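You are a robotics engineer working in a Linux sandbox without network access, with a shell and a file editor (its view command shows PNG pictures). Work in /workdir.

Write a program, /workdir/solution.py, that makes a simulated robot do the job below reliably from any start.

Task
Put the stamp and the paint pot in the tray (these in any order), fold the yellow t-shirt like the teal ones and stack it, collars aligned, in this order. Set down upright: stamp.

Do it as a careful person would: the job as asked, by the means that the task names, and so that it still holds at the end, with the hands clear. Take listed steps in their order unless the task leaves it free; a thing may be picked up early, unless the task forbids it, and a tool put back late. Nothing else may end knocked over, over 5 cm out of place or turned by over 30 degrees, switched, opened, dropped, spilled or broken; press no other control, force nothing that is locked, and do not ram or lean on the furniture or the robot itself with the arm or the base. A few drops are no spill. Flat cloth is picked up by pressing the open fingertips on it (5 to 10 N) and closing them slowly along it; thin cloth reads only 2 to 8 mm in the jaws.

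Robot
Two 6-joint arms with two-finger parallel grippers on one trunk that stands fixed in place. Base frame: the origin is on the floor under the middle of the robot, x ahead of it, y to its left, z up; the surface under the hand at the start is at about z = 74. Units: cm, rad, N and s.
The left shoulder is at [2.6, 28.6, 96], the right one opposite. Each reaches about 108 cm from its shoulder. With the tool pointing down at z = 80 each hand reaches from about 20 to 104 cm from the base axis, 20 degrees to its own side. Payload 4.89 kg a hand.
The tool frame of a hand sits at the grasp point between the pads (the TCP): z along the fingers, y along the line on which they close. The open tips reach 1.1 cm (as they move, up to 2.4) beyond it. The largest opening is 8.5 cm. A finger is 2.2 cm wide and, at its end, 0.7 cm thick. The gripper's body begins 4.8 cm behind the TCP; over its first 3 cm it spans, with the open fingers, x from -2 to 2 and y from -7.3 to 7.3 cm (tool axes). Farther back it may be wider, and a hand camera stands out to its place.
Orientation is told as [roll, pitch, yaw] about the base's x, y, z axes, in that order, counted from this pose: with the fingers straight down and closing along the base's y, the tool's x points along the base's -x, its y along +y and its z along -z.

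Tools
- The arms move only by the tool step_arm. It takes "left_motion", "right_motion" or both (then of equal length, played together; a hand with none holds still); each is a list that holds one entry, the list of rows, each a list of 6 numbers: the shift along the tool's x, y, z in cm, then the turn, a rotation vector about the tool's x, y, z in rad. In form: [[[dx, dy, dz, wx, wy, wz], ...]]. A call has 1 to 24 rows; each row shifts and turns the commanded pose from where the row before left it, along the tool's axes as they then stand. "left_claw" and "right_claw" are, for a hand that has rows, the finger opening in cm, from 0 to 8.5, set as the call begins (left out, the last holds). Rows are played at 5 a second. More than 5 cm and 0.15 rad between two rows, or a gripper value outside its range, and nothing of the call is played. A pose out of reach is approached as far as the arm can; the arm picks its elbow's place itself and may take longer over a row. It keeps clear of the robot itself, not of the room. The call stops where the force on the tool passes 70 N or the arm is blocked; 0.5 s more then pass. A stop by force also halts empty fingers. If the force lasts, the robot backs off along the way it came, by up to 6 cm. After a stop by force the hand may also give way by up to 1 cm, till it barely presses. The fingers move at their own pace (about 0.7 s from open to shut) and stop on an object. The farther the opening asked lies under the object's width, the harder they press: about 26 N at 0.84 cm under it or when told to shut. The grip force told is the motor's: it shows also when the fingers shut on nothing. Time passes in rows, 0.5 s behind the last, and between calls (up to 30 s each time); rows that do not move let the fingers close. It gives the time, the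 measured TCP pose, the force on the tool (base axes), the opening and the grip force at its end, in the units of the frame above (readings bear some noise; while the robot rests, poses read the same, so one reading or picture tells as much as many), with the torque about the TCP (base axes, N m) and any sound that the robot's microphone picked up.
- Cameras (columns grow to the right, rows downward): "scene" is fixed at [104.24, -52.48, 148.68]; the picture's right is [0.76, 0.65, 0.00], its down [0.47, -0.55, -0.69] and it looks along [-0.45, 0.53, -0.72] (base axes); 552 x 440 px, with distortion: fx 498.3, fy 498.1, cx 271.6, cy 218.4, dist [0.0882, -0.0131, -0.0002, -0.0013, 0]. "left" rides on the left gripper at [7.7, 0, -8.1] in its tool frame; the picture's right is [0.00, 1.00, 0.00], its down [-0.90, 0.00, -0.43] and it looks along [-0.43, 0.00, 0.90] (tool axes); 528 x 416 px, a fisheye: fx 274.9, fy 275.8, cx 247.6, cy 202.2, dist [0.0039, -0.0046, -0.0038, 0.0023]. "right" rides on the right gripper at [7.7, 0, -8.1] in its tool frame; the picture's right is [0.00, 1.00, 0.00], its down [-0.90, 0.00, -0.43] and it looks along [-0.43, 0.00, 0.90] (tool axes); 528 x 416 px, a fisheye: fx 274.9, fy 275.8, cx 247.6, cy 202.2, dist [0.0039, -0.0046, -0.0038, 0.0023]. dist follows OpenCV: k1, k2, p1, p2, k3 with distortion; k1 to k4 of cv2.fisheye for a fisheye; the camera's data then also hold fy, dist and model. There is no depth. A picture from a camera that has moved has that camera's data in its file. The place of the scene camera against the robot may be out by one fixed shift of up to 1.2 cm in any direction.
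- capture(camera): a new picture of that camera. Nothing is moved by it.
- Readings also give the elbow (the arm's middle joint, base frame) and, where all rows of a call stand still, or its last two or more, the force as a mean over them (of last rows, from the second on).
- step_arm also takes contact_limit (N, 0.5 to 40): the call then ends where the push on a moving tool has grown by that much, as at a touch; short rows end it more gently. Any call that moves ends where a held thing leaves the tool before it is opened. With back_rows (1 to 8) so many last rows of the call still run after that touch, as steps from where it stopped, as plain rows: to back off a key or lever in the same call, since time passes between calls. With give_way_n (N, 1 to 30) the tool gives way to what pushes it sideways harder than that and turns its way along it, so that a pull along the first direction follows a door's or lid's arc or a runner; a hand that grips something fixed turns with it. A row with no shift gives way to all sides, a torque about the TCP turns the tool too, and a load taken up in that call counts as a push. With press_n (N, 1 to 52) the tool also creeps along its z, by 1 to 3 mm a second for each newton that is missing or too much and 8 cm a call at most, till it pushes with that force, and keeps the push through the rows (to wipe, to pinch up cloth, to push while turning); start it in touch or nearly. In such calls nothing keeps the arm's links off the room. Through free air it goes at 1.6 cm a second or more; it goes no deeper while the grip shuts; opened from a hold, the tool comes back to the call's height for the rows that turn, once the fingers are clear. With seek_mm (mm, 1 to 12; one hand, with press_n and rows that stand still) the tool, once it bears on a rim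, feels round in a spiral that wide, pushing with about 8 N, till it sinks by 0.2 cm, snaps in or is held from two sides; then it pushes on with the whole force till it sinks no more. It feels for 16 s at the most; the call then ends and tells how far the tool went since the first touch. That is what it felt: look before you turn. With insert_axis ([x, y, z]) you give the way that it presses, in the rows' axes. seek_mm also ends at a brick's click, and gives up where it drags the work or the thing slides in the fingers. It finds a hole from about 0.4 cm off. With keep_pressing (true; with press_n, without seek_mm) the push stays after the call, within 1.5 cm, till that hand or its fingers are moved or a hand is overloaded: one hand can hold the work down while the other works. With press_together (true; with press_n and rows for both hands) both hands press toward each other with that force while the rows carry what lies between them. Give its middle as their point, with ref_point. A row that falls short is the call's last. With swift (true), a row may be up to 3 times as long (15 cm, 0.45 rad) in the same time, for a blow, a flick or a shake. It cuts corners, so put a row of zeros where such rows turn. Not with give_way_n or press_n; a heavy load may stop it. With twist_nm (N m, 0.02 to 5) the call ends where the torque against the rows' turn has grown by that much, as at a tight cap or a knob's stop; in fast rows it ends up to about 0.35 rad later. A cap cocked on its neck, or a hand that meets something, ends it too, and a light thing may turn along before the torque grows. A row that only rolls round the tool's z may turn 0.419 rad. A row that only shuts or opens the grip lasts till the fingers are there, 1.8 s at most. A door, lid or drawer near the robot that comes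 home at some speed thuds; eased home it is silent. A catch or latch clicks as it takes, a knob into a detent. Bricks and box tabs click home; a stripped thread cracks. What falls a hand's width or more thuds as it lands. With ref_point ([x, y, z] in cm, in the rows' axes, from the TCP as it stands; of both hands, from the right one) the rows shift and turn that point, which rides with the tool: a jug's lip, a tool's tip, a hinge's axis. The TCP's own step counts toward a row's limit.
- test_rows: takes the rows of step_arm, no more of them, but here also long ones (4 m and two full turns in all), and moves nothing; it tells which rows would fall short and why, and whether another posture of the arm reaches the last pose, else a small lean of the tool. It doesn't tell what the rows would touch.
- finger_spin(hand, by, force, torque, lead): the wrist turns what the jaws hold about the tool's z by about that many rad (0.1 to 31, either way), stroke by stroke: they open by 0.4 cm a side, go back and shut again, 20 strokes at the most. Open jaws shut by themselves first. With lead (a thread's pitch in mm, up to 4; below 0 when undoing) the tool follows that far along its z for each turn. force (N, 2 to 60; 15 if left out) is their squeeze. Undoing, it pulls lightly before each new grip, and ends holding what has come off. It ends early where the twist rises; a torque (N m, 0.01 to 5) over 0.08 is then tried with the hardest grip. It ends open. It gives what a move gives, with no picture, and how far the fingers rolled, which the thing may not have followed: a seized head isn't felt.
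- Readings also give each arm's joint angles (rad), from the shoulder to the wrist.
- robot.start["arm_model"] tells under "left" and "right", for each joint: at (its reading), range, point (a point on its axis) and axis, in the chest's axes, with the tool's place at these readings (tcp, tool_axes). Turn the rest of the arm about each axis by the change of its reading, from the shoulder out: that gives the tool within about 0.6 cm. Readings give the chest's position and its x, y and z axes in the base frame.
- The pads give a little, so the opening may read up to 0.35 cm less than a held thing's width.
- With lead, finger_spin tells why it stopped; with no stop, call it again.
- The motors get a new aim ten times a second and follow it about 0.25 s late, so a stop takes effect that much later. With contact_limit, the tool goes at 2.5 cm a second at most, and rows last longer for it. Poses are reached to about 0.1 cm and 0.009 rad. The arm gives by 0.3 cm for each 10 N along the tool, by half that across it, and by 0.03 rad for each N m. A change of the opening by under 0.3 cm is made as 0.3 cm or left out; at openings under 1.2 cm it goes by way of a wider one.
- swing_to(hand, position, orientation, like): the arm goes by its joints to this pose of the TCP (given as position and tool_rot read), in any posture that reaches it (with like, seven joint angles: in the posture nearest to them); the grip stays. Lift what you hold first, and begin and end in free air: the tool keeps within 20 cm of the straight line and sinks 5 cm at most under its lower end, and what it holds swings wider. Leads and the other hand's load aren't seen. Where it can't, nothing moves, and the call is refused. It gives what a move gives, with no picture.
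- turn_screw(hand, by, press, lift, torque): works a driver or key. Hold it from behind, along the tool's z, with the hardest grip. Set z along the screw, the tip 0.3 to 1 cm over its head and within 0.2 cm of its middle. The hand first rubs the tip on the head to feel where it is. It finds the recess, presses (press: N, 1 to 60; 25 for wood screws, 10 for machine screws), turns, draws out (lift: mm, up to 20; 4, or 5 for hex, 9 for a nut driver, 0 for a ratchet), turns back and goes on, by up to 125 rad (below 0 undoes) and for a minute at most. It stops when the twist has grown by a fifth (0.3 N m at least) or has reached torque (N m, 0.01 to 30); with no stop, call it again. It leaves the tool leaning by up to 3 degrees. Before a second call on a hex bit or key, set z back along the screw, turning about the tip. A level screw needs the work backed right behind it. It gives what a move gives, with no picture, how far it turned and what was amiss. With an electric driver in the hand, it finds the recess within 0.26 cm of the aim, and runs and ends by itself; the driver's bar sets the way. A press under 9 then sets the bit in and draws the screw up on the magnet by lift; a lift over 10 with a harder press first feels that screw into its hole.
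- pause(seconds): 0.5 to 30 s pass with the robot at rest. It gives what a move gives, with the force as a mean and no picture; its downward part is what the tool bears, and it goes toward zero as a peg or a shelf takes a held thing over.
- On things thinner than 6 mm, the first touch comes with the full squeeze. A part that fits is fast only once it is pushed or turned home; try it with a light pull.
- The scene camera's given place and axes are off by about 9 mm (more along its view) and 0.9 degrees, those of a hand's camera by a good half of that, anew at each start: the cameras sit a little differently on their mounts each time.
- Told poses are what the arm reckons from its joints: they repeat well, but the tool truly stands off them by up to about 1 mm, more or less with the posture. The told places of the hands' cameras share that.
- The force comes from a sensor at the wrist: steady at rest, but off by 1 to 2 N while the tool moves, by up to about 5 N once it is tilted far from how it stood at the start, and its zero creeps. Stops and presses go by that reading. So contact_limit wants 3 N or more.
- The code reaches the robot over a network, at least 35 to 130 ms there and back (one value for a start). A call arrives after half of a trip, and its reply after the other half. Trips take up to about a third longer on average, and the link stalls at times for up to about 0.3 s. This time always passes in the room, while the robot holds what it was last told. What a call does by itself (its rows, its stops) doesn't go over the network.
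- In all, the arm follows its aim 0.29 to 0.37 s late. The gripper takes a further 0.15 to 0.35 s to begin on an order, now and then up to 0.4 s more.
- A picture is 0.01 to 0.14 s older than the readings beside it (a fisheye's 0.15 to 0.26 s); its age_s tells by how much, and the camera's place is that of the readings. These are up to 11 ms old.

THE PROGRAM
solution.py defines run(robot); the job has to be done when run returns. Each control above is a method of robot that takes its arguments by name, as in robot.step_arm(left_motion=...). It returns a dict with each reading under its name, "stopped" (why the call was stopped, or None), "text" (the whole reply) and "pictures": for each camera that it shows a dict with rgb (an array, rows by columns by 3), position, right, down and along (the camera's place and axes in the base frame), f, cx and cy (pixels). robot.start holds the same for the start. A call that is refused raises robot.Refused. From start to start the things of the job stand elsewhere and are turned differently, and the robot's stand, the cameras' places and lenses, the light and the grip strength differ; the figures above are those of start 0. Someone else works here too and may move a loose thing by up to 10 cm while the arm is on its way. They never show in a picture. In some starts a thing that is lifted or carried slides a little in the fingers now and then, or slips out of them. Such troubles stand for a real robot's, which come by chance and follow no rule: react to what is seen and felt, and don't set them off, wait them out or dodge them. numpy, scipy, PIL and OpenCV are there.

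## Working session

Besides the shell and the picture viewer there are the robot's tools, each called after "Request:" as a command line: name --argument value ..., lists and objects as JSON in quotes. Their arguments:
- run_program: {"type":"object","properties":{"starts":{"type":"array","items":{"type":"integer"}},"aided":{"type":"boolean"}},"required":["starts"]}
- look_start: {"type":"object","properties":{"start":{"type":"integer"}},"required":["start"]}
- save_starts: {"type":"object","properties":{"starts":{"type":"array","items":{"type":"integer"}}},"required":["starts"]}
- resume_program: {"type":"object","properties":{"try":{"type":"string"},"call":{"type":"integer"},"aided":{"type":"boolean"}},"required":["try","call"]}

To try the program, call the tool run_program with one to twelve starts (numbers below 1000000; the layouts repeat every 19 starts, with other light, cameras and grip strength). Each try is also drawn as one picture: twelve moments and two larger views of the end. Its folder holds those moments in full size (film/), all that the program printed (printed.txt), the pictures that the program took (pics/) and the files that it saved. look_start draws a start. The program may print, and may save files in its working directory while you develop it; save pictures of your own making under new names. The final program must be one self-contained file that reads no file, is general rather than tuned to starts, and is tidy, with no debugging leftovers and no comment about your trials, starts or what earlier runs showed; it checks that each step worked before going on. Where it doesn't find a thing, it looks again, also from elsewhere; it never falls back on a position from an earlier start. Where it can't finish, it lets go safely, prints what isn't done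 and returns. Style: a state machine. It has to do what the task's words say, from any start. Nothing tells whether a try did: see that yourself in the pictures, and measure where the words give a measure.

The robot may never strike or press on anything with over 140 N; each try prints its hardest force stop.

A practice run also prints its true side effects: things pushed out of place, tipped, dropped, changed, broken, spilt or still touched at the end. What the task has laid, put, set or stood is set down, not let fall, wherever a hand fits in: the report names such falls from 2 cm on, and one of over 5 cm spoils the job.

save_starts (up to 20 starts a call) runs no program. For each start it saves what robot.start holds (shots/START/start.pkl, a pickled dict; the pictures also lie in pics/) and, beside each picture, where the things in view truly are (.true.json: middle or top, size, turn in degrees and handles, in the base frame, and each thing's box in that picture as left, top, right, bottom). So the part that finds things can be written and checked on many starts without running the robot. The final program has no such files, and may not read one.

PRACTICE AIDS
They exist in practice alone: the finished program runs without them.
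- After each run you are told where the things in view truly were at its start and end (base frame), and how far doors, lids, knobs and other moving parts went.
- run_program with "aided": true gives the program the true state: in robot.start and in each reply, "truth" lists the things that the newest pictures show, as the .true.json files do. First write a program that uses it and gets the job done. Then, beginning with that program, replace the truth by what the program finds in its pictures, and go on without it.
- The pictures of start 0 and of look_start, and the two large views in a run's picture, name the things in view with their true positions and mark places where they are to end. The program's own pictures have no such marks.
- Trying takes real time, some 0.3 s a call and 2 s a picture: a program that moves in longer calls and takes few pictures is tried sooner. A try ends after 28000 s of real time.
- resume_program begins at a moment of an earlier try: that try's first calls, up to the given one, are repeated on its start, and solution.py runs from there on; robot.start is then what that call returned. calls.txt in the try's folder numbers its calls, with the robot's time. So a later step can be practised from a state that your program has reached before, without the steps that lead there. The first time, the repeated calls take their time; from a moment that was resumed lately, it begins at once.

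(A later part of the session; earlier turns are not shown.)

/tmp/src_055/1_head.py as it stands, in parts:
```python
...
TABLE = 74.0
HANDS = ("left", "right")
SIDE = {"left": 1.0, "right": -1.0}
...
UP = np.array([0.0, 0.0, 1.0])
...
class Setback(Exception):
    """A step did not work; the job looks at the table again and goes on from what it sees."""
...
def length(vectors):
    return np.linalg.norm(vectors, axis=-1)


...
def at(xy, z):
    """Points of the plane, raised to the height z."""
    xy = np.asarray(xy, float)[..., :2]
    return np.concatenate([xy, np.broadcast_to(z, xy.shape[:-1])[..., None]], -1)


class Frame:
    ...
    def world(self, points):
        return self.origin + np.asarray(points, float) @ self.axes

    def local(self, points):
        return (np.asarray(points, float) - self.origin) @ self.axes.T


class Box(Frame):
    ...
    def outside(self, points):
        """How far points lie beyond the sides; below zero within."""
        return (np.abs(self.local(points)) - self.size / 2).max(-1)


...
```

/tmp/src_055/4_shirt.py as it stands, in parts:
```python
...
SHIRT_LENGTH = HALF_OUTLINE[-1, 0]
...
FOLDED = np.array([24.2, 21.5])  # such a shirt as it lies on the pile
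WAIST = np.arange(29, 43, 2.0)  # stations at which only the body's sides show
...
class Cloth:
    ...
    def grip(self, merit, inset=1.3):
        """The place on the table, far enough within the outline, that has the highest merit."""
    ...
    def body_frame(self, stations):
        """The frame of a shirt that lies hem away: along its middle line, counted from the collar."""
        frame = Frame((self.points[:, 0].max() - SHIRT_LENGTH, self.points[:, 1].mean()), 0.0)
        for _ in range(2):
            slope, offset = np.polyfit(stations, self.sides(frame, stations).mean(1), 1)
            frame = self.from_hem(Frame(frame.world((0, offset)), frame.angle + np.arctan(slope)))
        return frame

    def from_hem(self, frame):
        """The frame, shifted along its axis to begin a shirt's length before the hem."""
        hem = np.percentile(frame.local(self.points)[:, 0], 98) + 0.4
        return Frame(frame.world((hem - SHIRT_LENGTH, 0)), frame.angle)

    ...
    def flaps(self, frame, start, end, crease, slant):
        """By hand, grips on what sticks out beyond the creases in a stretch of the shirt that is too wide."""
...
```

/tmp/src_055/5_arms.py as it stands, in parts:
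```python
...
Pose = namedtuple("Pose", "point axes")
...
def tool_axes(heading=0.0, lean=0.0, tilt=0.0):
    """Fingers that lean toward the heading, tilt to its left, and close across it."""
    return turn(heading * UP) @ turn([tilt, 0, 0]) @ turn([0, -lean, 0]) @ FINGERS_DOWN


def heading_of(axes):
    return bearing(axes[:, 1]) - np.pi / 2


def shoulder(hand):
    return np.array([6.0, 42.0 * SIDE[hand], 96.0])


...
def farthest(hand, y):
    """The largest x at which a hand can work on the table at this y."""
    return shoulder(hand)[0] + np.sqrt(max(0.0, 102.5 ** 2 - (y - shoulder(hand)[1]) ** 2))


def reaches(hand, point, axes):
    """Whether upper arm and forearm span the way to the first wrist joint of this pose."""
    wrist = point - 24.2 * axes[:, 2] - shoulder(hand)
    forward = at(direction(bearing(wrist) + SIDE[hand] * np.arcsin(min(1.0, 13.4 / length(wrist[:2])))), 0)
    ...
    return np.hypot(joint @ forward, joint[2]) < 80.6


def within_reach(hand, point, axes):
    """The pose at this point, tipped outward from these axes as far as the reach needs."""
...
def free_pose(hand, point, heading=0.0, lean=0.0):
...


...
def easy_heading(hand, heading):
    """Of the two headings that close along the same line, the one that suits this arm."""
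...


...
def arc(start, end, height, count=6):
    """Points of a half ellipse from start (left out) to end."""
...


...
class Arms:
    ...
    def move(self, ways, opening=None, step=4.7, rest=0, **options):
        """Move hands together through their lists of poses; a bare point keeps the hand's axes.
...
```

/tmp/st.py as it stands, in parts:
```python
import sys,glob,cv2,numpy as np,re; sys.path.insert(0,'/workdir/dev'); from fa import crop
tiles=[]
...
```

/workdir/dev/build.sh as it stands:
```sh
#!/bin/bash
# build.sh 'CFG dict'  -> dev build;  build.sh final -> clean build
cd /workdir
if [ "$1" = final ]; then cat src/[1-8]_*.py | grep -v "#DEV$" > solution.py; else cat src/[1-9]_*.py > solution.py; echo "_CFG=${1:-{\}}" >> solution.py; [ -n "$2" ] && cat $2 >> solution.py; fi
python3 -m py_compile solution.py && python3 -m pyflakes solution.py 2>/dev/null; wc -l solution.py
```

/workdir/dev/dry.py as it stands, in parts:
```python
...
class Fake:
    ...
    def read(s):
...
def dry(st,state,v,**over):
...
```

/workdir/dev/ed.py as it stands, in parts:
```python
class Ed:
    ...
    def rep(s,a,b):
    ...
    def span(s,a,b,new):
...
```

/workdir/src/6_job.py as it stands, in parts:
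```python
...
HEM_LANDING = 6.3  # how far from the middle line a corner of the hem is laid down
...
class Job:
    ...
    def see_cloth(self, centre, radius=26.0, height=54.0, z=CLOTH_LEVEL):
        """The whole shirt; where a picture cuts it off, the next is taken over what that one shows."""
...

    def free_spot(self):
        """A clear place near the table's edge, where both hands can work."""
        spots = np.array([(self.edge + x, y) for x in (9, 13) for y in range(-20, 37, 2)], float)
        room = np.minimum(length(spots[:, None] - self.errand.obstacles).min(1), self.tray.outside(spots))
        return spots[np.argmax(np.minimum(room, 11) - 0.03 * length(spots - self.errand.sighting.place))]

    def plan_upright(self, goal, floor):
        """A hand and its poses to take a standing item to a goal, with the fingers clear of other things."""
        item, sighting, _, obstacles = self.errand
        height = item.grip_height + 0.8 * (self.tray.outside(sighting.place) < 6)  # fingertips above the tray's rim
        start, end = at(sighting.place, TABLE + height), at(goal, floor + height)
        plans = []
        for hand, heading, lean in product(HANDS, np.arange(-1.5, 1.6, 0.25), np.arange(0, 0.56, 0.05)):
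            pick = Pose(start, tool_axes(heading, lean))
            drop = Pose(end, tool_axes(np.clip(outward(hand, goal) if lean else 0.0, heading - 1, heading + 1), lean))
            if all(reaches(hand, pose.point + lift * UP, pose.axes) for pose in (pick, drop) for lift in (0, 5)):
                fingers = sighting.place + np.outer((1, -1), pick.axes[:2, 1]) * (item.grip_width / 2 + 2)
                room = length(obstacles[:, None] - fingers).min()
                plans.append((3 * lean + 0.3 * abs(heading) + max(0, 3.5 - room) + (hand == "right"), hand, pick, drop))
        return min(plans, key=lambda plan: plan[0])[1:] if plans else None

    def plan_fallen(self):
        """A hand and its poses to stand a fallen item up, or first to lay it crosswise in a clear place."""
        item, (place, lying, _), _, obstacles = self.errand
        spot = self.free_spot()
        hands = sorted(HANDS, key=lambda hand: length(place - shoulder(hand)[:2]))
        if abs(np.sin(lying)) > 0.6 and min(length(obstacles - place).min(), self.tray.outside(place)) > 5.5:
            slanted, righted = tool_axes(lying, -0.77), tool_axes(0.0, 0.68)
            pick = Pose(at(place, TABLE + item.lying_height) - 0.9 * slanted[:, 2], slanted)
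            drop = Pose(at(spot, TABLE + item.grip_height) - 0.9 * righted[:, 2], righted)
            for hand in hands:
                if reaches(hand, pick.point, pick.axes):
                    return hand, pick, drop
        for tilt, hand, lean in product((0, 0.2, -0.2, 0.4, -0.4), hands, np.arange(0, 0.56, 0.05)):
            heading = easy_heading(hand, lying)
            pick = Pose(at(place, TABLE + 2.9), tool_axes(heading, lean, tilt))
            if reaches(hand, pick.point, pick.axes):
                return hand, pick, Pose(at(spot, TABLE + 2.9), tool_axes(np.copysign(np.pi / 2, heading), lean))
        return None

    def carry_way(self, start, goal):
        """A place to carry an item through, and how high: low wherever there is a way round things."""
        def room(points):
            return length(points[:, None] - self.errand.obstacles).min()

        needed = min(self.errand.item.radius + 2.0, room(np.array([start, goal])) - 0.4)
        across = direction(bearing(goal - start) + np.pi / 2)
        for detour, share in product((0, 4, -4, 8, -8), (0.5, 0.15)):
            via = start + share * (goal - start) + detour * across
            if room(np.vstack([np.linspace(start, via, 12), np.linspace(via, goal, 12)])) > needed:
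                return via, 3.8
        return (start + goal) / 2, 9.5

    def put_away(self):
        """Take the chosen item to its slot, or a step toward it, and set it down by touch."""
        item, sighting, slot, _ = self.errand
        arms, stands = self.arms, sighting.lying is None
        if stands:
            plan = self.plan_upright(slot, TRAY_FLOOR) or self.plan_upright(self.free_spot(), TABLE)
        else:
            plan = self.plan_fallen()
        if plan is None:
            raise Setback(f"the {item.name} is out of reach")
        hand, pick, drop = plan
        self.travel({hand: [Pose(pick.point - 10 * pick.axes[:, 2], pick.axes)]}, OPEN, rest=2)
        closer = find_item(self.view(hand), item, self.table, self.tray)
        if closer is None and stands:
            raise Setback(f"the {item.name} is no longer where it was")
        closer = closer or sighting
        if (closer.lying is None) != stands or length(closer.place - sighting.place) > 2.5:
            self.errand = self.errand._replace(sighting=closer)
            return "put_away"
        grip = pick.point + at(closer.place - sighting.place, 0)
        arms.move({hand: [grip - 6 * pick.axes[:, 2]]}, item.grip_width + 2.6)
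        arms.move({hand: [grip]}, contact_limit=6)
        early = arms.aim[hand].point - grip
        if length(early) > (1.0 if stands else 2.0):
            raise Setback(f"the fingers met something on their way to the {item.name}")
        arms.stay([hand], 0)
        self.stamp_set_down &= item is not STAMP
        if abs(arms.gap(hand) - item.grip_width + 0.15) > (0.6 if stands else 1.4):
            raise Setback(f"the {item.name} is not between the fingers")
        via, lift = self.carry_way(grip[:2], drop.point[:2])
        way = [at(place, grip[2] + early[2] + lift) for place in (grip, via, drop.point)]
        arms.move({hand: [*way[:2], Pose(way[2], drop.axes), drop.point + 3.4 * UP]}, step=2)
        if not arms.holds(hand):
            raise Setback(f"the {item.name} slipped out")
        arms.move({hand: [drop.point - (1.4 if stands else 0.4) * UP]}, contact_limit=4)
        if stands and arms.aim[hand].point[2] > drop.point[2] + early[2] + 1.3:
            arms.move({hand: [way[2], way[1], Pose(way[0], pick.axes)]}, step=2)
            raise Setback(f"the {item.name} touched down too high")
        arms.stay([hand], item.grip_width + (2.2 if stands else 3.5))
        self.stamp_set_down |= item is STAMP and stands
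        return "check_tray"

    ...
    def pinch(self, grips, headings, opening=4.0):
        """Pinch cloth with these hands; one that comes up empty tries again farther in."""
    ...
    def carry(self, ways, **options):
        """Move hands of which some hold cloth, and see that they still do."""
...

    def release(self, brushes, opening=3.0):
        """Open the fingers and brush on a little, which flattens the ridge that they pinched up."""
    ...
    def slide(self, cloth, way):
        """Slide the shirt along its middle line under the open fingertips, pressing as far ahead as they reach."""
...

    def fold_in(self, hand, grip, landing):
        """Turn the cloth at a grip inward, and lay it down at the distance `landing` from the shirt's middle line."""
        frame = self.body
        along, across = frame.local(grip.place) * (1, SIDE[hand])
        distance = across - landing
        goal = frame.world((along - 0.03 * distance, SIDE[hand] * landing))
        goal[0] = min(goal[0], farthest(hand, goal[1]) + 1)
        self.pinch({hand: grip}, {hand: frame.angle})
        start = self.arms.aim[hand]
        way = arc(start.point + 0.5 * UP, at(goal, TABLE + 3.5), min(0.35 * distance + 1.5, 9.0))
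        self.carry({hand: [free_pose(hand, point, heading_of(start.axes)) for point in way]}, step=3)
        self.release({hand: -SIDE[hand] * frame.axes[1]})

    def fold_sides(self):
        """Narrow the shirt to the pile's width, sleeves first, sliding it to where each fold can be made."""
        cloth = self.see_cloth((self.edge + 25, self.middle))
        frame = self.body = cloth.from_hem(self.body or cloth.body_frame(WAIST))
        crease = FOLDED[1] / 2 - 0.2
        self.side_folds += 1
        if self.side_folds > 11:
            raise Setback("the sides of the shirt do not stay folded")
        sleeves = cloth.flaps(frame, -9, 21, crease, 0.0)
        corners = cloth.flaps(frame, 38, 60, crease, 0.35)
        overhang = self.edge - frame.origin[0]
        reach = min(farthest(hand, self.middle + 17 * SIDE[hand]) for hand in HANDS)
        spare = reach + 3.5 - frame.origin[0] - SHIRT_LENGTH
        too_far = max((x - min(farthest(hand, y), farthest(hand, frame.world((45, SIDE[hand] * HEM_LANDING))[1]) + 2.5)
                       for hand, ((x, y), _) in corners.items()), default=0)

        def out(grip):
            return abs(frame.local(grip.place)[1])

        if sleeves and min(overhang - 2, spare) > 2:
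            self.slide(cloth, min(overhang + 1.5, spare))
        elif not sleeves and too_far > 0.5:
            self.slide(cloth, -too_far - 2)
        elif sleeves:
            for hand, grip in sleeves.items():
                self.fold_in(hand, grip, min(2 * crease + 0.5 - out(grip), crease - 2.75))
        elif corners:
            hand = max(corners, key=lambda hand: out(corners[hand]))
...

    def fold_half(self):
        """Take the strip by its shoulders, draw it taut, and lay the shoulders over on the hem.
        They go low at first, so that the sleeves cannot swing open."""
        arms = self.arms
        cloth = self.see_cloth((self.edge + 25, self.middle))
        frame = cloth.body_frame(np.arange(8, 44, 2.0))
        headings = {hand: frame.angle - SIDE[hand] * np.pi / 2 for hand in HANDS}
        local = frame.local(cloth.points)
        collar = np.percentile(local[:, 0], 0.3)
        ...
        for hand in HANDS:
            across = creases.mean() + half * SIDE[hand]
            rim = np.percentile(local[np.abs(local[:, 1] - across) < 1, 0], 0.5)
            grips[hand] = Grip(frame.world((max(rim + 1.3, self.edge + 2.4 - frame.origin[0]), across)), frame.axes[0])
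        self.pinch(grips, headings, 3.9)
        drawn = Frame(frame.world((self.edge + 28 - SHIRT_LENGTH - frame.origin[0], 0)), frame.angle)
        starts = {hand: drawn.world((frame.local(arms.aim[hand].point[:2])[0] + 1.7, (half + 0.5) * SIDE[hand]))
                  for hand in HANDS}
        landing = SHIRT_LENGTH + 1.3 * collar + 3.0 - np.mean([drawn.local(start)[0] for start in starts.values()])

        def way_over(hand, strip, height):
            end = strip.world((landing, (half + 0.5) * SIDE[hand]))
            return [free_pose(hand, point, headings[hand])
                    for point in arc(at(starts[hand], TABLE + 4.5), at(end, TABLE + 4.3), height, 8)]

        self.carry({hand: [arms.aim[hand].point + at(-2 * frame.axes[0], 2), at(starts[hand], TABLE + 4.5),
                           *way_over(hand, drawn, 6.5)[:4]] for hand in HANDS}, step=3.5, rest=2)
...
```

```bash
cd /workdir && cat > /tmp/e3.py <<'E'
import sys; sys.path.insert(0,'/workdir/dev')
from ed import Ed
e=Ed('6_job.py')
e.span('    def free_spot(self):','    def plan_upright','''    def free_spot(self, *hands):
        """A clear place near the table's edge, where these hands can work."""
        spots = np.array([(self.edge + x, y) for x in (9, 13) for y in range(-36, 37, 2)
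                          if all(reaches(hand, at((self.edge + x, y), TABLE + 6), tool_axes()) for hand in hands)])
        room = np.minimum(length(spots[:, None] - self.errand.obstacles).min(1), self.tray.outside(spots))
        return spots[np.argmax(np.minimum(room, 11) - 0.03 * length(spots - self.errand.sighting.place))]

''')
e.span('        spot = self.free_spot()\n','    def carry_way','''        hands = sorted(HANDS, key=lambda hand: length(place - shoulder(hand)[:2]))
        if abs(np.sin(lying)) > 0.6 and min(length(obstacles - place).min(), self.tray.outside(place)) > 5.5:
            slanted, righted = tool_axes(lying, -0.77), tool_axes(0.0, 0.68)
            pick = Pose(at(place, TABLE + item.lying_height) - 0.9 * slanted[:, 2], slanted)
            for hand in hands:
                if reaches(hand, pick.point, pick.axes):
                    point = at(self.free_spot(hand), TABLE + item.grip_height) - 0.9 * righted[:, 2]
                    return hand, pick, Pose(point, righted)
        for tilt, hand, lean in product((0, 0.2, -0.2, 0.4, -0.4), hands, np.arange(0, 0.56, 0.05)):
            heading = easy_heading(hand, lying)
            pick = Pose(at(place, TABLE + 2.9), tool_axes(heading, lean, tilt))
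            if reaches(hand, pick.point, pick.axes):
                crosswise = tool_axes(np.copysign(np.pi / 2, heading), lean)
                return hand, pick, within_reach(hand, at(self.free_spot(hand), TABLE + 2.9), crosswise)
        return None

''')
e.rep('self.plan_upright(self.free_spot(), TABLE)','self.plan_upright(self.free_spot(*HANDS), TABLE)')
e.rep('''        closer = closer or sighting
''','''        if closer is None or (closer.lying is None) != stands and closer.match < sighting.match:
            closer = sighting
''')
e.rep('''        way = [at(place, grip[2] + early[2] + lift) for place in (grip, via, drop.point)]
        arms.move({hand: [*way[:2], Pose(way[2], drop.axes), drop.point + 3.4 * UP]}, step=2)
''','''        way = [within_reach(hand, at(place, grip[2] + early[2] + lift), axes)
               for place, axes in ((grip, pick.axes), (via, pick.axes), (drop.point, drop.axes))]
        arms.move({hand: [*way, Pose(drop.point + 3.4 * UP, drop.axes)]}, step=2)
''')
e.rep('''            arms.move({hand: [way[2], way[1], Pose(way[0], pick.axes)]}, step=2)
''','''            arms.move({hand: way[::-1]}, step=2)
''')
E
python3 /tmp/e3.py; dev/build.sh; cat dev/fa.py | head -60; cat /tmp/hem.py /tmp/ln.py /tmp/st.py | cut -c1-260
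```

```text
1738 solution.py
"""all fold attempts: strip + packet (mode a) or each fold_sides step of given attempts (mode s)"""
import sys,glob,cv2,numpy as np,re
def crop(f,w,h,z,label):
    a=cv2.imread(f); b=a.astype(int); m=(b[...,1]-b[...,0]>50)&(b[...,2]>110); r,c=np.argwhere(m).T; cy,cx=[(np.percentile(v,1)+np.percentile(v,99))/2 for v in(r,c)]
    im=cv2.warpAffine(a,np.array([[z,0,w/2-z*cx],[0,z,h/2-z*cy]]),(w,h),flags=cv2.INTER_AREA if z<1 else cv2.INTER_CUBIC)
    for i,l in enumerate(label.split('\n')[::-1]): cv2.putText(im,l,(2,h-4-13*i),0,.4,(255,255,255),1,cv2.LINE_AA)
    return im
def attempts(run):
    cs=sorted(glob.glob(run+'/c*_*.png')); out=[]; cur=None; log=open(run+'/log.txt').read()
    for c in cs:
        k=c.split('/')[-1][5:-4]
        if k=='inspect': cur=None
        if k in('fold_sides','fold_half','check_packet'):
            if cur is None: cur=dict(fold_sides=[],fold_half=[],check_packet=[],run=run); out.append(cur)
            cur[k].append(c)
            if k=='check_packet':
                m=re.search(re.escape(c.split('/')[-1])+r'.*\n   packet.*collar (.*)',log); cur['faults']=' '.join(f'{x:.1f}' for x in eval(m.group(1))) if m else '-'
    return out
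if __name__=='__main__':
    mode=sys.argv[1]; tiles=[]
    if mode=='a':
        for run in sys.argv[2:]:
            for a in attempts(run):
                if not a['fold_half']: continue
                n=run.split('start')[1]+' '+a['fold_half'][0].split('/')[-1][1:4]
                tiles.append(np.hstack([crop(a['fold_half'][0],125,230,.7,n),crop(a['check_packet'][0],190,230,1.05,a['faults']) if a['check_packet'] else np.zeros((230,190,3),np.uint8)]))
        while len(tiles)%5: tiles.append(np.zeros_like(tiles[0]))
        cv2.imwrite('/workdir/viz/a.png',np.vstack([np.hstack(tiles[i:i+5]) for i in range(0,len(tiles),5)]))
    else:
        rows=[]
        for s in sys.argv[2:]:
            run,n=s.split(':'); a=[a for a in attempts(glob.glob('/workdir/runs/*'+run)[-1]) if int((a['fold_sides'] or a['fold_half'])[0].split('/')[-1][1:4])>=int(n)][0]
            fs=a['fold_sides']; ims=[crop(f,240 if i<2 else 180,240,.72,run[-2:]+' '+f.split('/')[-1][1:4]) for i,f in enumerate(fs)]+[crop(f,190,240,1.05,a['faults']) for f in a['check_packet'][:1]]
            rows.append(np.hstack(ims))
        w=max(r.shape[1] for r in rows); cv2.imwrite('/workdir/viz/a.png',np.vstack([np.pad(r,((0,0),(0,w-r.shape[1]),(0,0))) for r in rows]))
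import sys,glob,pickle,re,numpy as np; sys.path.insert(0,'/workdir'); import solution as S
S.Cloth.__init__=S._ci
for run in sys.argv[1:]:
    sts=sorted(glob.glob(run+'/st*.pkl')); vs=sorted(glob.glob(run+'/v*.pkl')); out=[]
    for i,f in enumerate(sts[:-1]):
        if 'fold_sides' not in f: continue
        n=int(f.split('/st')[-1][:3]); nx=S._dec(pickle.load(open(sts[i+1],'rb'))['job'])
        v=[x for x in vs if int(x[-7:-4])>n][0]; p,m,c,_=pickle.load(open(v,'rb'))
        fr=nx['body']
        if fr is None: continue
        cl=S.Cloth(S.View(p,m,c),nx['table'],S.CLOTH_LEVEL); a,b=fr.local(cl.points).T
        if nx['side_folds']==1: out.append('||')
        if np.ptp(b[a<21])>30 or not (a>38).any(): continue
        mid=b[(a>28)&(a<32)]; b=b[a>38]; g=cl.flaps(fr,38,60,10.55,.35)
        out.append(f"{b.max():.1f}{'*'*('left' in g)}/{-b.min():.1f}{'*'*('right' in g)}")
    print(run[-2:],'  '.join(out))
import sys,glob,pickle,re,numpy as np
for run in sys.argv[1:]:
    sts=sorted(glob.glob(run+'/st*.pkl')); vs=sorted(glob.glob(run+'/v*.pkl')); log=open(run+'/log.txt').read()
    def tr(n,k=0):
        v=[x for x in vs if int(x[-7:-4])>n][k]; return [t for t in pickle.load(open(v,'rb'))[3] if t['name']=='yellow t-shirt'][0]
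    for f in sts:
        n=int(f.split('/st')[-1][:3])
        if 'fold_half' in f:
            a,b,c=tr(n),tr(n,1),tr(n,3); hem=lambda t:np.mean([p[0] for p in t['own_corners'][:2]])
            seg=log.split(f'== fold_half @{n} ')[1].split('== gather')[0].split('== return_tray')[0]
            sz=re.findall(r'packet \[.*?\] \[(.*?)\]',seg); gaps=re.findall(r'g(0\.\d+)',seg.split('== stack')[1]) if '== stack' in seg else []
            g0=re.findall(r'g(0\.\d+)',seg.split('== check_packet')[0])
            print(run[-3:],n,f"len {hem(a)-a['neck'][0]:.1f} slip {hem(c)-hem(b):.1f} neck-hem {c['neck'][0]-hem(c):.1f}",sz[:1],sz[-1:],' '.join(g0[:2]+g0[-2:]),'|',' '.join(gaps[:7]))
import sys,glob,cv2,numpy as np,re; sys.path.insert(0,'/workdir/dev'); from fa import crop
tiles=[]
for run in sys.argv[1:]:
    log=open(run+'/log.txt').read()
    for c in sorted(glob.glob(run+'/c*check_stack.png')):
        m=re.search(re.escape(c.split('/')[-1])+r'.*\n   packet.*?\] (\[.*?\]).*collar (.*)',log)
        tiles.append(crop(c,270,280,1.4,run.split('start')[1]+' '+c.split('/')[-1][1:4]+' '+(m.group(1)+'\n'+' '.join(f'{x:.1f}' for x in eval(m.group(2))) if m else '-')))
while len(tiles)%5: tiles.append(np.zeros_like(tiles[0]))
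cv2.imwrite('/workdir/viz/a.png',np.vstack([np.hstack(tiles[i:i+5]) for i in range(0,len(tiles),5)]))
```

```bash
cd /workdir && python3 dev/fa.py s 055_start104:1 055_start106:1 055_start113:1 055_start109:1 055_start95:1; python3 /tmp/ln.py runs/055_*
```

```text
102 121 len 45.4 slip 0.9 neck-hem 2.2 ['23.4 21.1'] ['22.9 21. '] 0.4 0.52 0.4 0.52 | 0.64 0.84 0.52 0.72 0.52 0.72
104 147 len 44.4 slip 0.5 neck-hem 2.5 ['22.9 22.6'] ['22.9 22.6'] 0.43 0.49 0.43 0.49 | 
104 267 len 45.7 slip 1.2 neck-hem 2.6 ['23.6 19.7'] ['23.  19.6'] 0.49 0.49 0.43 0.41 | 0.41 0.81 0.68 0.65 0.73 0.65 0.73
105 119 len 45.2 slip 0.5 neck-hem 2.7 ['23.5 20.9'] ['23.2 20.4'] 0.2 0.4 0.2 0.4 | 0.68 0.68 0.59 0.64 0.64 0.64
106 159 len 43.5 slip 0.9 neck-hem 3.5 ['22.4 21.6'] ['23.3 21.8'] 0.47 0.29 0.25 0.25 | 0.43 0.5 0.76 0.68 0.61 0.61 0.61
108 174 len 45.3 slip 0.2 neck-hem 1.2 ['22.8 21.6'] ['21.9 21.4'] 0.41 0.35 0.35 0.35 | 0.65 0.51 0.68 0.59 0.59 0.59 0.59
108 398 len 43.0 slip 2.6 neck-hem 2.5 ['23.  21.8'] ['22.9 21.8'] 0.41 0.41 0.35 0.41 | 0.57 0.65 0.51 0.59 0.51 0.59
109 119 len 45.2 slip 0.5 neck-hem 2.8 ['23.5 20.9'] ['22.2 21.7'] 0.4 0.44 0.4 0.4 | 0.4 0.76 0.64 0.44 0.68 0.44 0.68
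109 319 len 44.5 slip 0.5 neck-hem 2.1 ['22.9 21.5'] ['22.4 20.9'] 0.28 0.6 0.24 0.44 | 0.32 0.76 0.72 0.68 0.64 0.68 0.68
110 127 len 44.8 slip -0.3 neck-hem 3.5 ['23.6 20.7'] ['23.2 20.9'] 0.56 0.48 0.52 0.43 | 0.84 0.76 0.71 0.69 0.71 0.69
113 152 len 42.9 slip 0.7 neck-hem 3.9 ['22.5 21.6'] ['22.3 21.7'] 0.36 0.43 0.36 0.43 | 0.72 0.72 0.65 0.68 0.65 0.68
t95 137 len 44.8 slip 0.3 neck-hem 3.3 ['23.2 20.2'] ['23.  20.1'] 0.33 0.39 0.33 0.39 | 0.69 0.69 0.48 0.6 0.48 0.6
t98 153 len 45.4 slip 0.7 neck-hem 4.0 ['24.4 20.3'] ['23.6 20.2'] 0.6 0.4 0.48 0.4 | 0.64 0.8 0.52 0.76 0.52 0.76
t99 151 len 45.8 slip -0.1 neck-hem 3.4 ['23.7 21. '] ['23.4 21.1'] 0.59 0.59 0.59 0.44 | 0.8 0.71 0.68 0.68 0.68 0.68
```

View /workdir/viz/a.png

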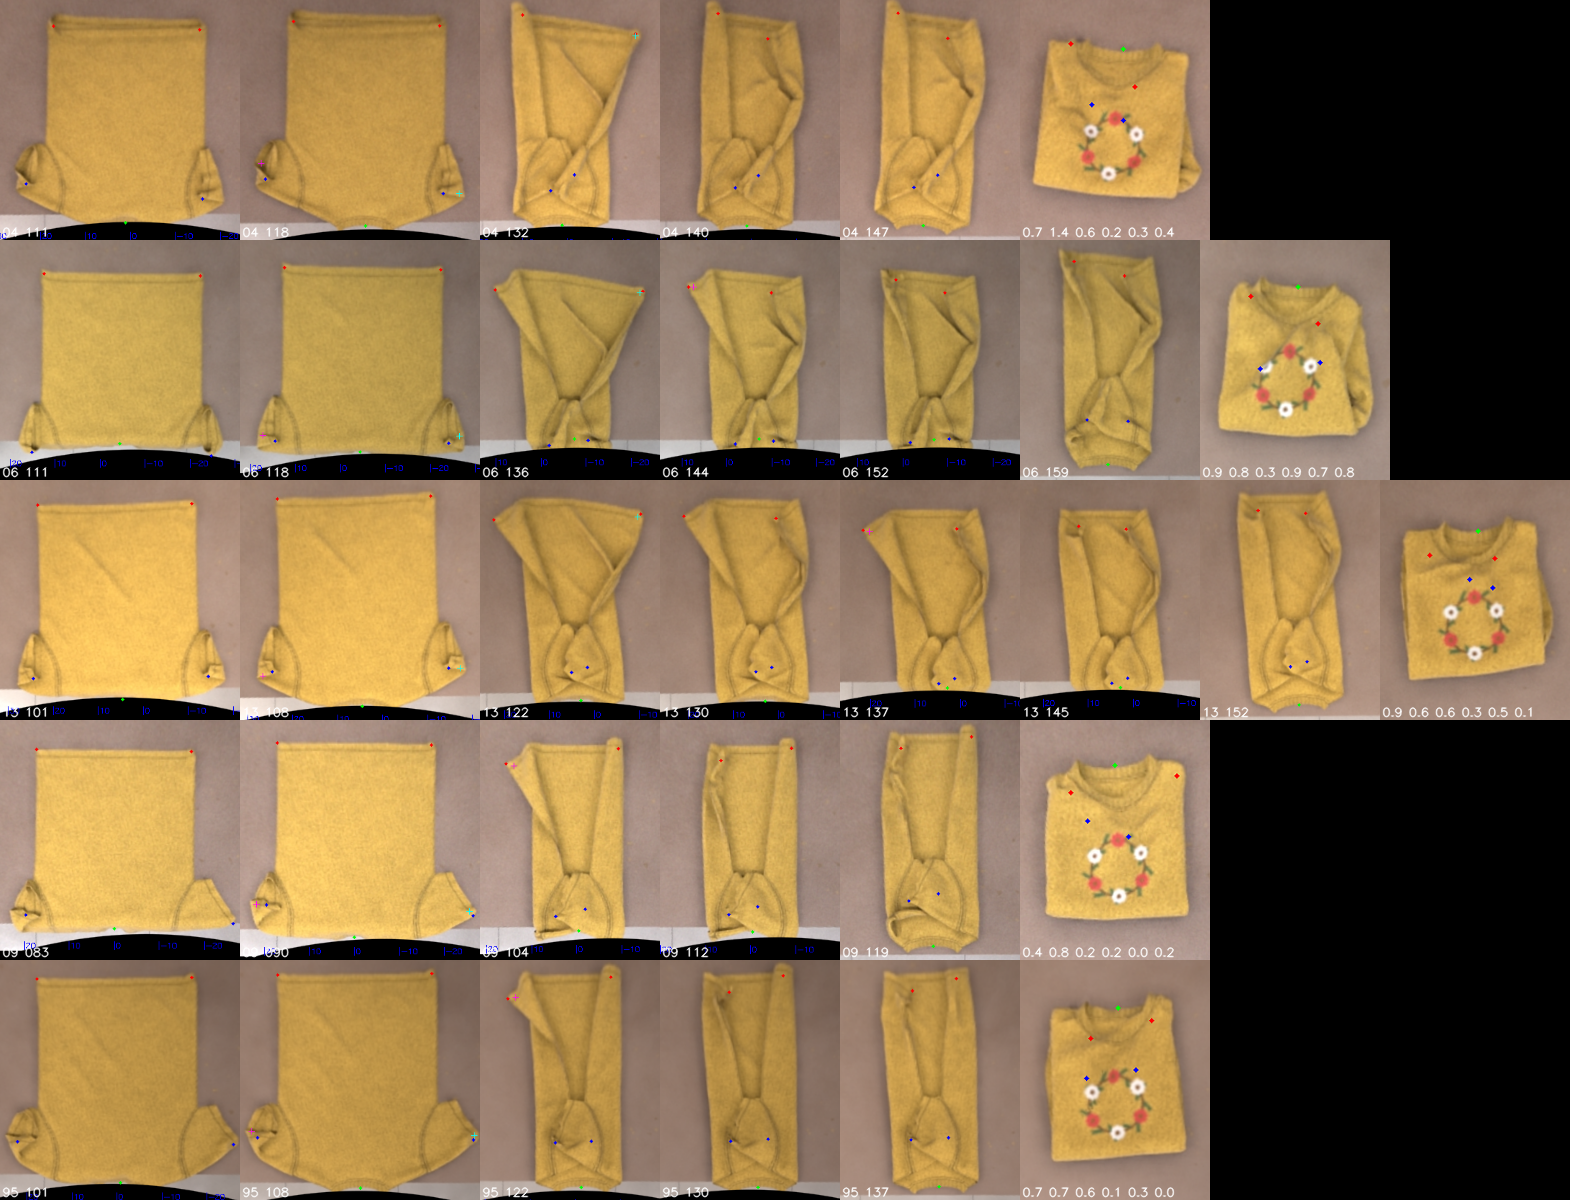

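```bash
cd /workdir && cp -r src /tmp/src_057 && cat > /tmp/e4.py <<'E'
import sys; sys.path.insert(0,'/workdir/dev')
from ed import Ed
e=Ed('6_job.py')
e.span('    def fold_in(self','    def fold_half(self)','''    def fold_in(self, hand, grip, landing):
        """Turn the cloth at a grip inward, and lay it down at a landing (from the collar, from the middle line)."""
        frame = self.body
        goal = frame.world(np.multiply(landing, (1, SIDE[hand])))
        goal[0] = min(goal[0], farthest(hand, goal[1]) + 1)
        self.pinch({hand: grip}, {hand: frame.angle})
        start = self.arms.aim[hand]
        way = arc(start.point + 0.5 * UP, at(goal, TABLE + 3.5), min(0.35 * length(goal - grip.place) + 1.5, 9.0))
        self.carry({hand: [free_pose(hand, point, heading_of(start.axes)) for point in way]}, step=3)
        self.release({hand: -SIDE[hand] * frame.axes[1]})

    def fold_sides(self):
        """Narrow the shirt to the pile's width, sliding it to where each fold can be made:
        the hem's corners first, then the sleeves, then whatever still sticks out."""
        cloth = self.see_cloth((self.edge + 25, self.middle))
        frame = self.body = cloth.from_hem(self.body or cloth.body_frame(WAIST))
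        crease = FOLDED[1] / 2 - 0.2
        self.side_folds += 1
        if self.side_folds > 13:
            raise Setback("the sides of the shirt do not stay folded")
        sleeves = cloth.flaps(frame, -9, 21, crease, 0.0)
        corners = cloth.flaps(frame, 38, 60, crease, 0.35) if self.side_folds <= 2 or not sleeves else {}
        overhang = self.edge - frame.origin[0]
        if corners:
            hand = max(corners, key=lambda hand: abs(frame.local(corners[hand].place)[1]))
            along, across = np.abs(frame.local(corners[hand].place))
            landing = min(along + 0.7 * max(across - 12, 0), SHIRT_LENGTH - 1.3), HEM_LANDING
            (x, y), (_, landing_y) = corners[hand].place, frame.world(np.multiply(landing, (1, SIDE[hand])))
            too_far = x - min(farthest(hand, y), farthest(hand, landing_y) + 2.5)
            if too_far > 0.5:
                self.slide(cloth, -too_far - 2)
            else:
                self.fold_in(hand, corners[hand], landing)
        elif overhang > 0.5:
            self.slide(cloth, min(overhang + 1.5, 14))
        elif sleeves:
            for hand, grip in sleeves.items():
                along, across = np.abs(frame.local(grip.place))
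                self.fold_in(hand, grip, (along, min(2 * crease + 0.5 - across, crease - 2.75)))
        else:
            return "fold_half"
        return "fold_sides"

''')
e.rep('1.3 * collar + 3.0','1.3 * collar + 4.0')
E
python3 /tmp/e4.py; grep -h "lay_again\|fold_sides @" runs/055_start{106,113,109}/log.txt | head -0; for s in 106 113 109 104 108; do grep -B8 -m1 "== fold_sides" runs/055_start$s/log.txt | grep -E "#.*l \[|truth|flat" | cut -c1-230 | sed -n '1p;4,6p'; done; cat /tmp/d1.py | head -30
```

```text
  #107 [257 +1.3 r11] l [100.6  13.5  81.6] F[-0.2  0.   0.4] g2.48 r [101.2 -23.   81.8] F[ 0.5  0.2 -1.1] g2.52 
   flat 35.2 35.4 [18.6 18.4] -0.0
  #97 [220 +1.3 r10] l [100.7  23.7  81.8] F[ 1.5  0.3 -0.6] g2.48 r [100.1 -12.3  81.5] F[ 0.4 -1.6  1.3] g2.48 
   flat 34.8 35.0 [19.  19.2] 1.0
  #79 [182 +1.3 r11] l [101.9  18.1  81.5] F[-0.4  0.5  0.5] g2.52 r [101.8 -18.2  81.6] F[ 0.1 -0.1  0.2] g2.52 
   flat 35.0 35.0 [18.3 19.5] -1.0
  #107 [272 +1.5 r9] l [101.5  18.2  81.6] F[-0.7  0.3  0.3] g2.51 r [101.6 -17.3  81.6] F[-1.5  0.2 -0.1] g2.48 
   flat 34.8 35.0 [19.6 18.2] -1.0
  #127 [309 +1.3 r8] l [101.7  18.9  81.7] F[ 1.1  0.1 -0.7] g2.51 r [101.5 -16.8  81.7] F[ 0.  -0.6 -0.5] g2.48 
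   flat 34.6 35.0 [19.5 18.9] 1.0
import sys; sys.argv=['x','v']; exec(open('/workdir/dev/dry.py').read().split("if __name__")[0])
R='/workdir/runs/047_start82/'
for a,b in ((89,91),(95,98),(110,112),(124,126)): dry(R+f'st{a:03d}_fold_sides.pkl','fold_sides',R+f'v{b:03d}.pkl')
sys.argv=['x']
R='/workdir/runs/045_start72/'
dry(R+'st117_fold_half.pkl','fold_half',R+'v119.pkl')
dry(R+'st138_stack.pkl','stack',R+'v140.pkl')
j=dry(R+'st067_inspect.pkl','inspect',R+'v069.pkl'); print(j.tips,j.enter('lay_again'))
```

```bash
cd /workdir && cat > /tmp/e5.py <<'E'
import sys; sys.path.insert(0,'/workdir/dev')
from ed import Ed
e=Ed('6_job.py')
e.rep('np.abs(frame.local(corners[hand].place))\n','frame.local(corners[hand].place) * (1, SIDE[hand])\n')
e.rep('np.abs(frame.local(grip.place))\n','frame.local(grip.place) * (1, SIDE[hand])\n')
E
python3 /tmp/e5.py; dev/build.sh "{'folds':1,'real':3500}"; cat > /tmp/d2.py <<'E'
import sys; sys.argv=['x','v']; exec(open('/workdir/dev/dry.py').read().split("if __name__")[0])
R='/workdir/runs/055_start106/'
fs=sorted(glob.glob(R+'st*fold_sides.pkl'))[:5]
for f in fs:
    n=int(f.split('/st')[-1][:3]); v=[x for x in sorted(glob.glob(R+'v*.pkl')) if int(x[-7:-4])>n][0]
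    dry(f,'fold_sides',v)
E
python3 /tmp/d2.py 2>&1 | cut -c1-150 | tail -45
```

```text
1733 solution.py
   l [ 56.   29.3 106. ] g8.5 r [ 78.4  -7.7 121.9] g8.5
   l [ 56.   29.3 106. ] g8.5 r [103.7 -21.9  76.9] g4.0
   r [103.7 -21.9  76.9] g4.0
   r [103.7 -21.9  76.9] g0.4
   r [103.6 -11.3  77.5] g0.4
   r [103.6 -11.3  77.5] g3.0
   r [101.6 -10.6  81.5] g3.0
fold_sides -> fold_sides
   l [ 56.   29.3 106. ] g8.5 r [ 78.4  -7.7 121.9] g8.5
   l [77.  12.2 76.9] g3.0 r [ 76.9 -21.2  76.9] g3.0
   l [77.  12.2 76.9] g3.0 r [ 76.9 -21.2  76.9] g3.0
   l [70.6 12.2 76.8] g3.0 r [ 70.5 -21.2  76.8] g3.0
   l [70.6 12.2 79.8] g4.0 r [ 70.5 -21.2  79.8] g4.0
fold_sides -> fold_sides
   l [ 56.   29.3 106. ] g8.5 r [ 78.4  -7.7 121.9] g8.5
   l [ 56.   29.3 106. ] g8.5 r [100.7 -21.9  76.9] g4.0
   r [100.7 -21.9  76.9] g4.0
   r [100.7 -21.9  76.9] g0.4
   r [103.3 -11.3  77.5] g0.4
   r [103.3 -11.3  77.5] g3.0
   r [101.3 -10.6  81.5] g3.0
fold_sides -> fold_sides
   l [ 56.   29.3 106. ] g8.5 r [ 78.4  -7.7 121.9] g8.5
   l [102.    7.4  76.9] g4.0 r [ 56.  -38.7 106. ] g8.5
   l [102.    7.4  76.9] g4.0
   l [102.    7.4  76.9] g0.4
   l [101.1   1.3  77.5] g0.4
   l [101.1   1.3  77.5] g3.0
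   l [98.8  0.9 81.3] g3.0
fold_sides -> fold_sides
   l [ 56.   29.3 106. ] g8.5 r [ 78.4  -7.7 121.9] g8.5
   l [87.8  3.1 76.9] g3.0 r [ 87.8 -12.9  76.9] g3.0
   l [87.8  3.1 76.9] g3.0 r [ 87.8 -12.9  76.9] g3.0
   l [99.8  3.  76.8] g3.0 r [ 99.8 -13.   76.8] g3.0
   l [98.4  3.2 79.4] g4.0 r [ 98.8 -13.   79.6] g4.0
fold_sides -> fold_sides
```

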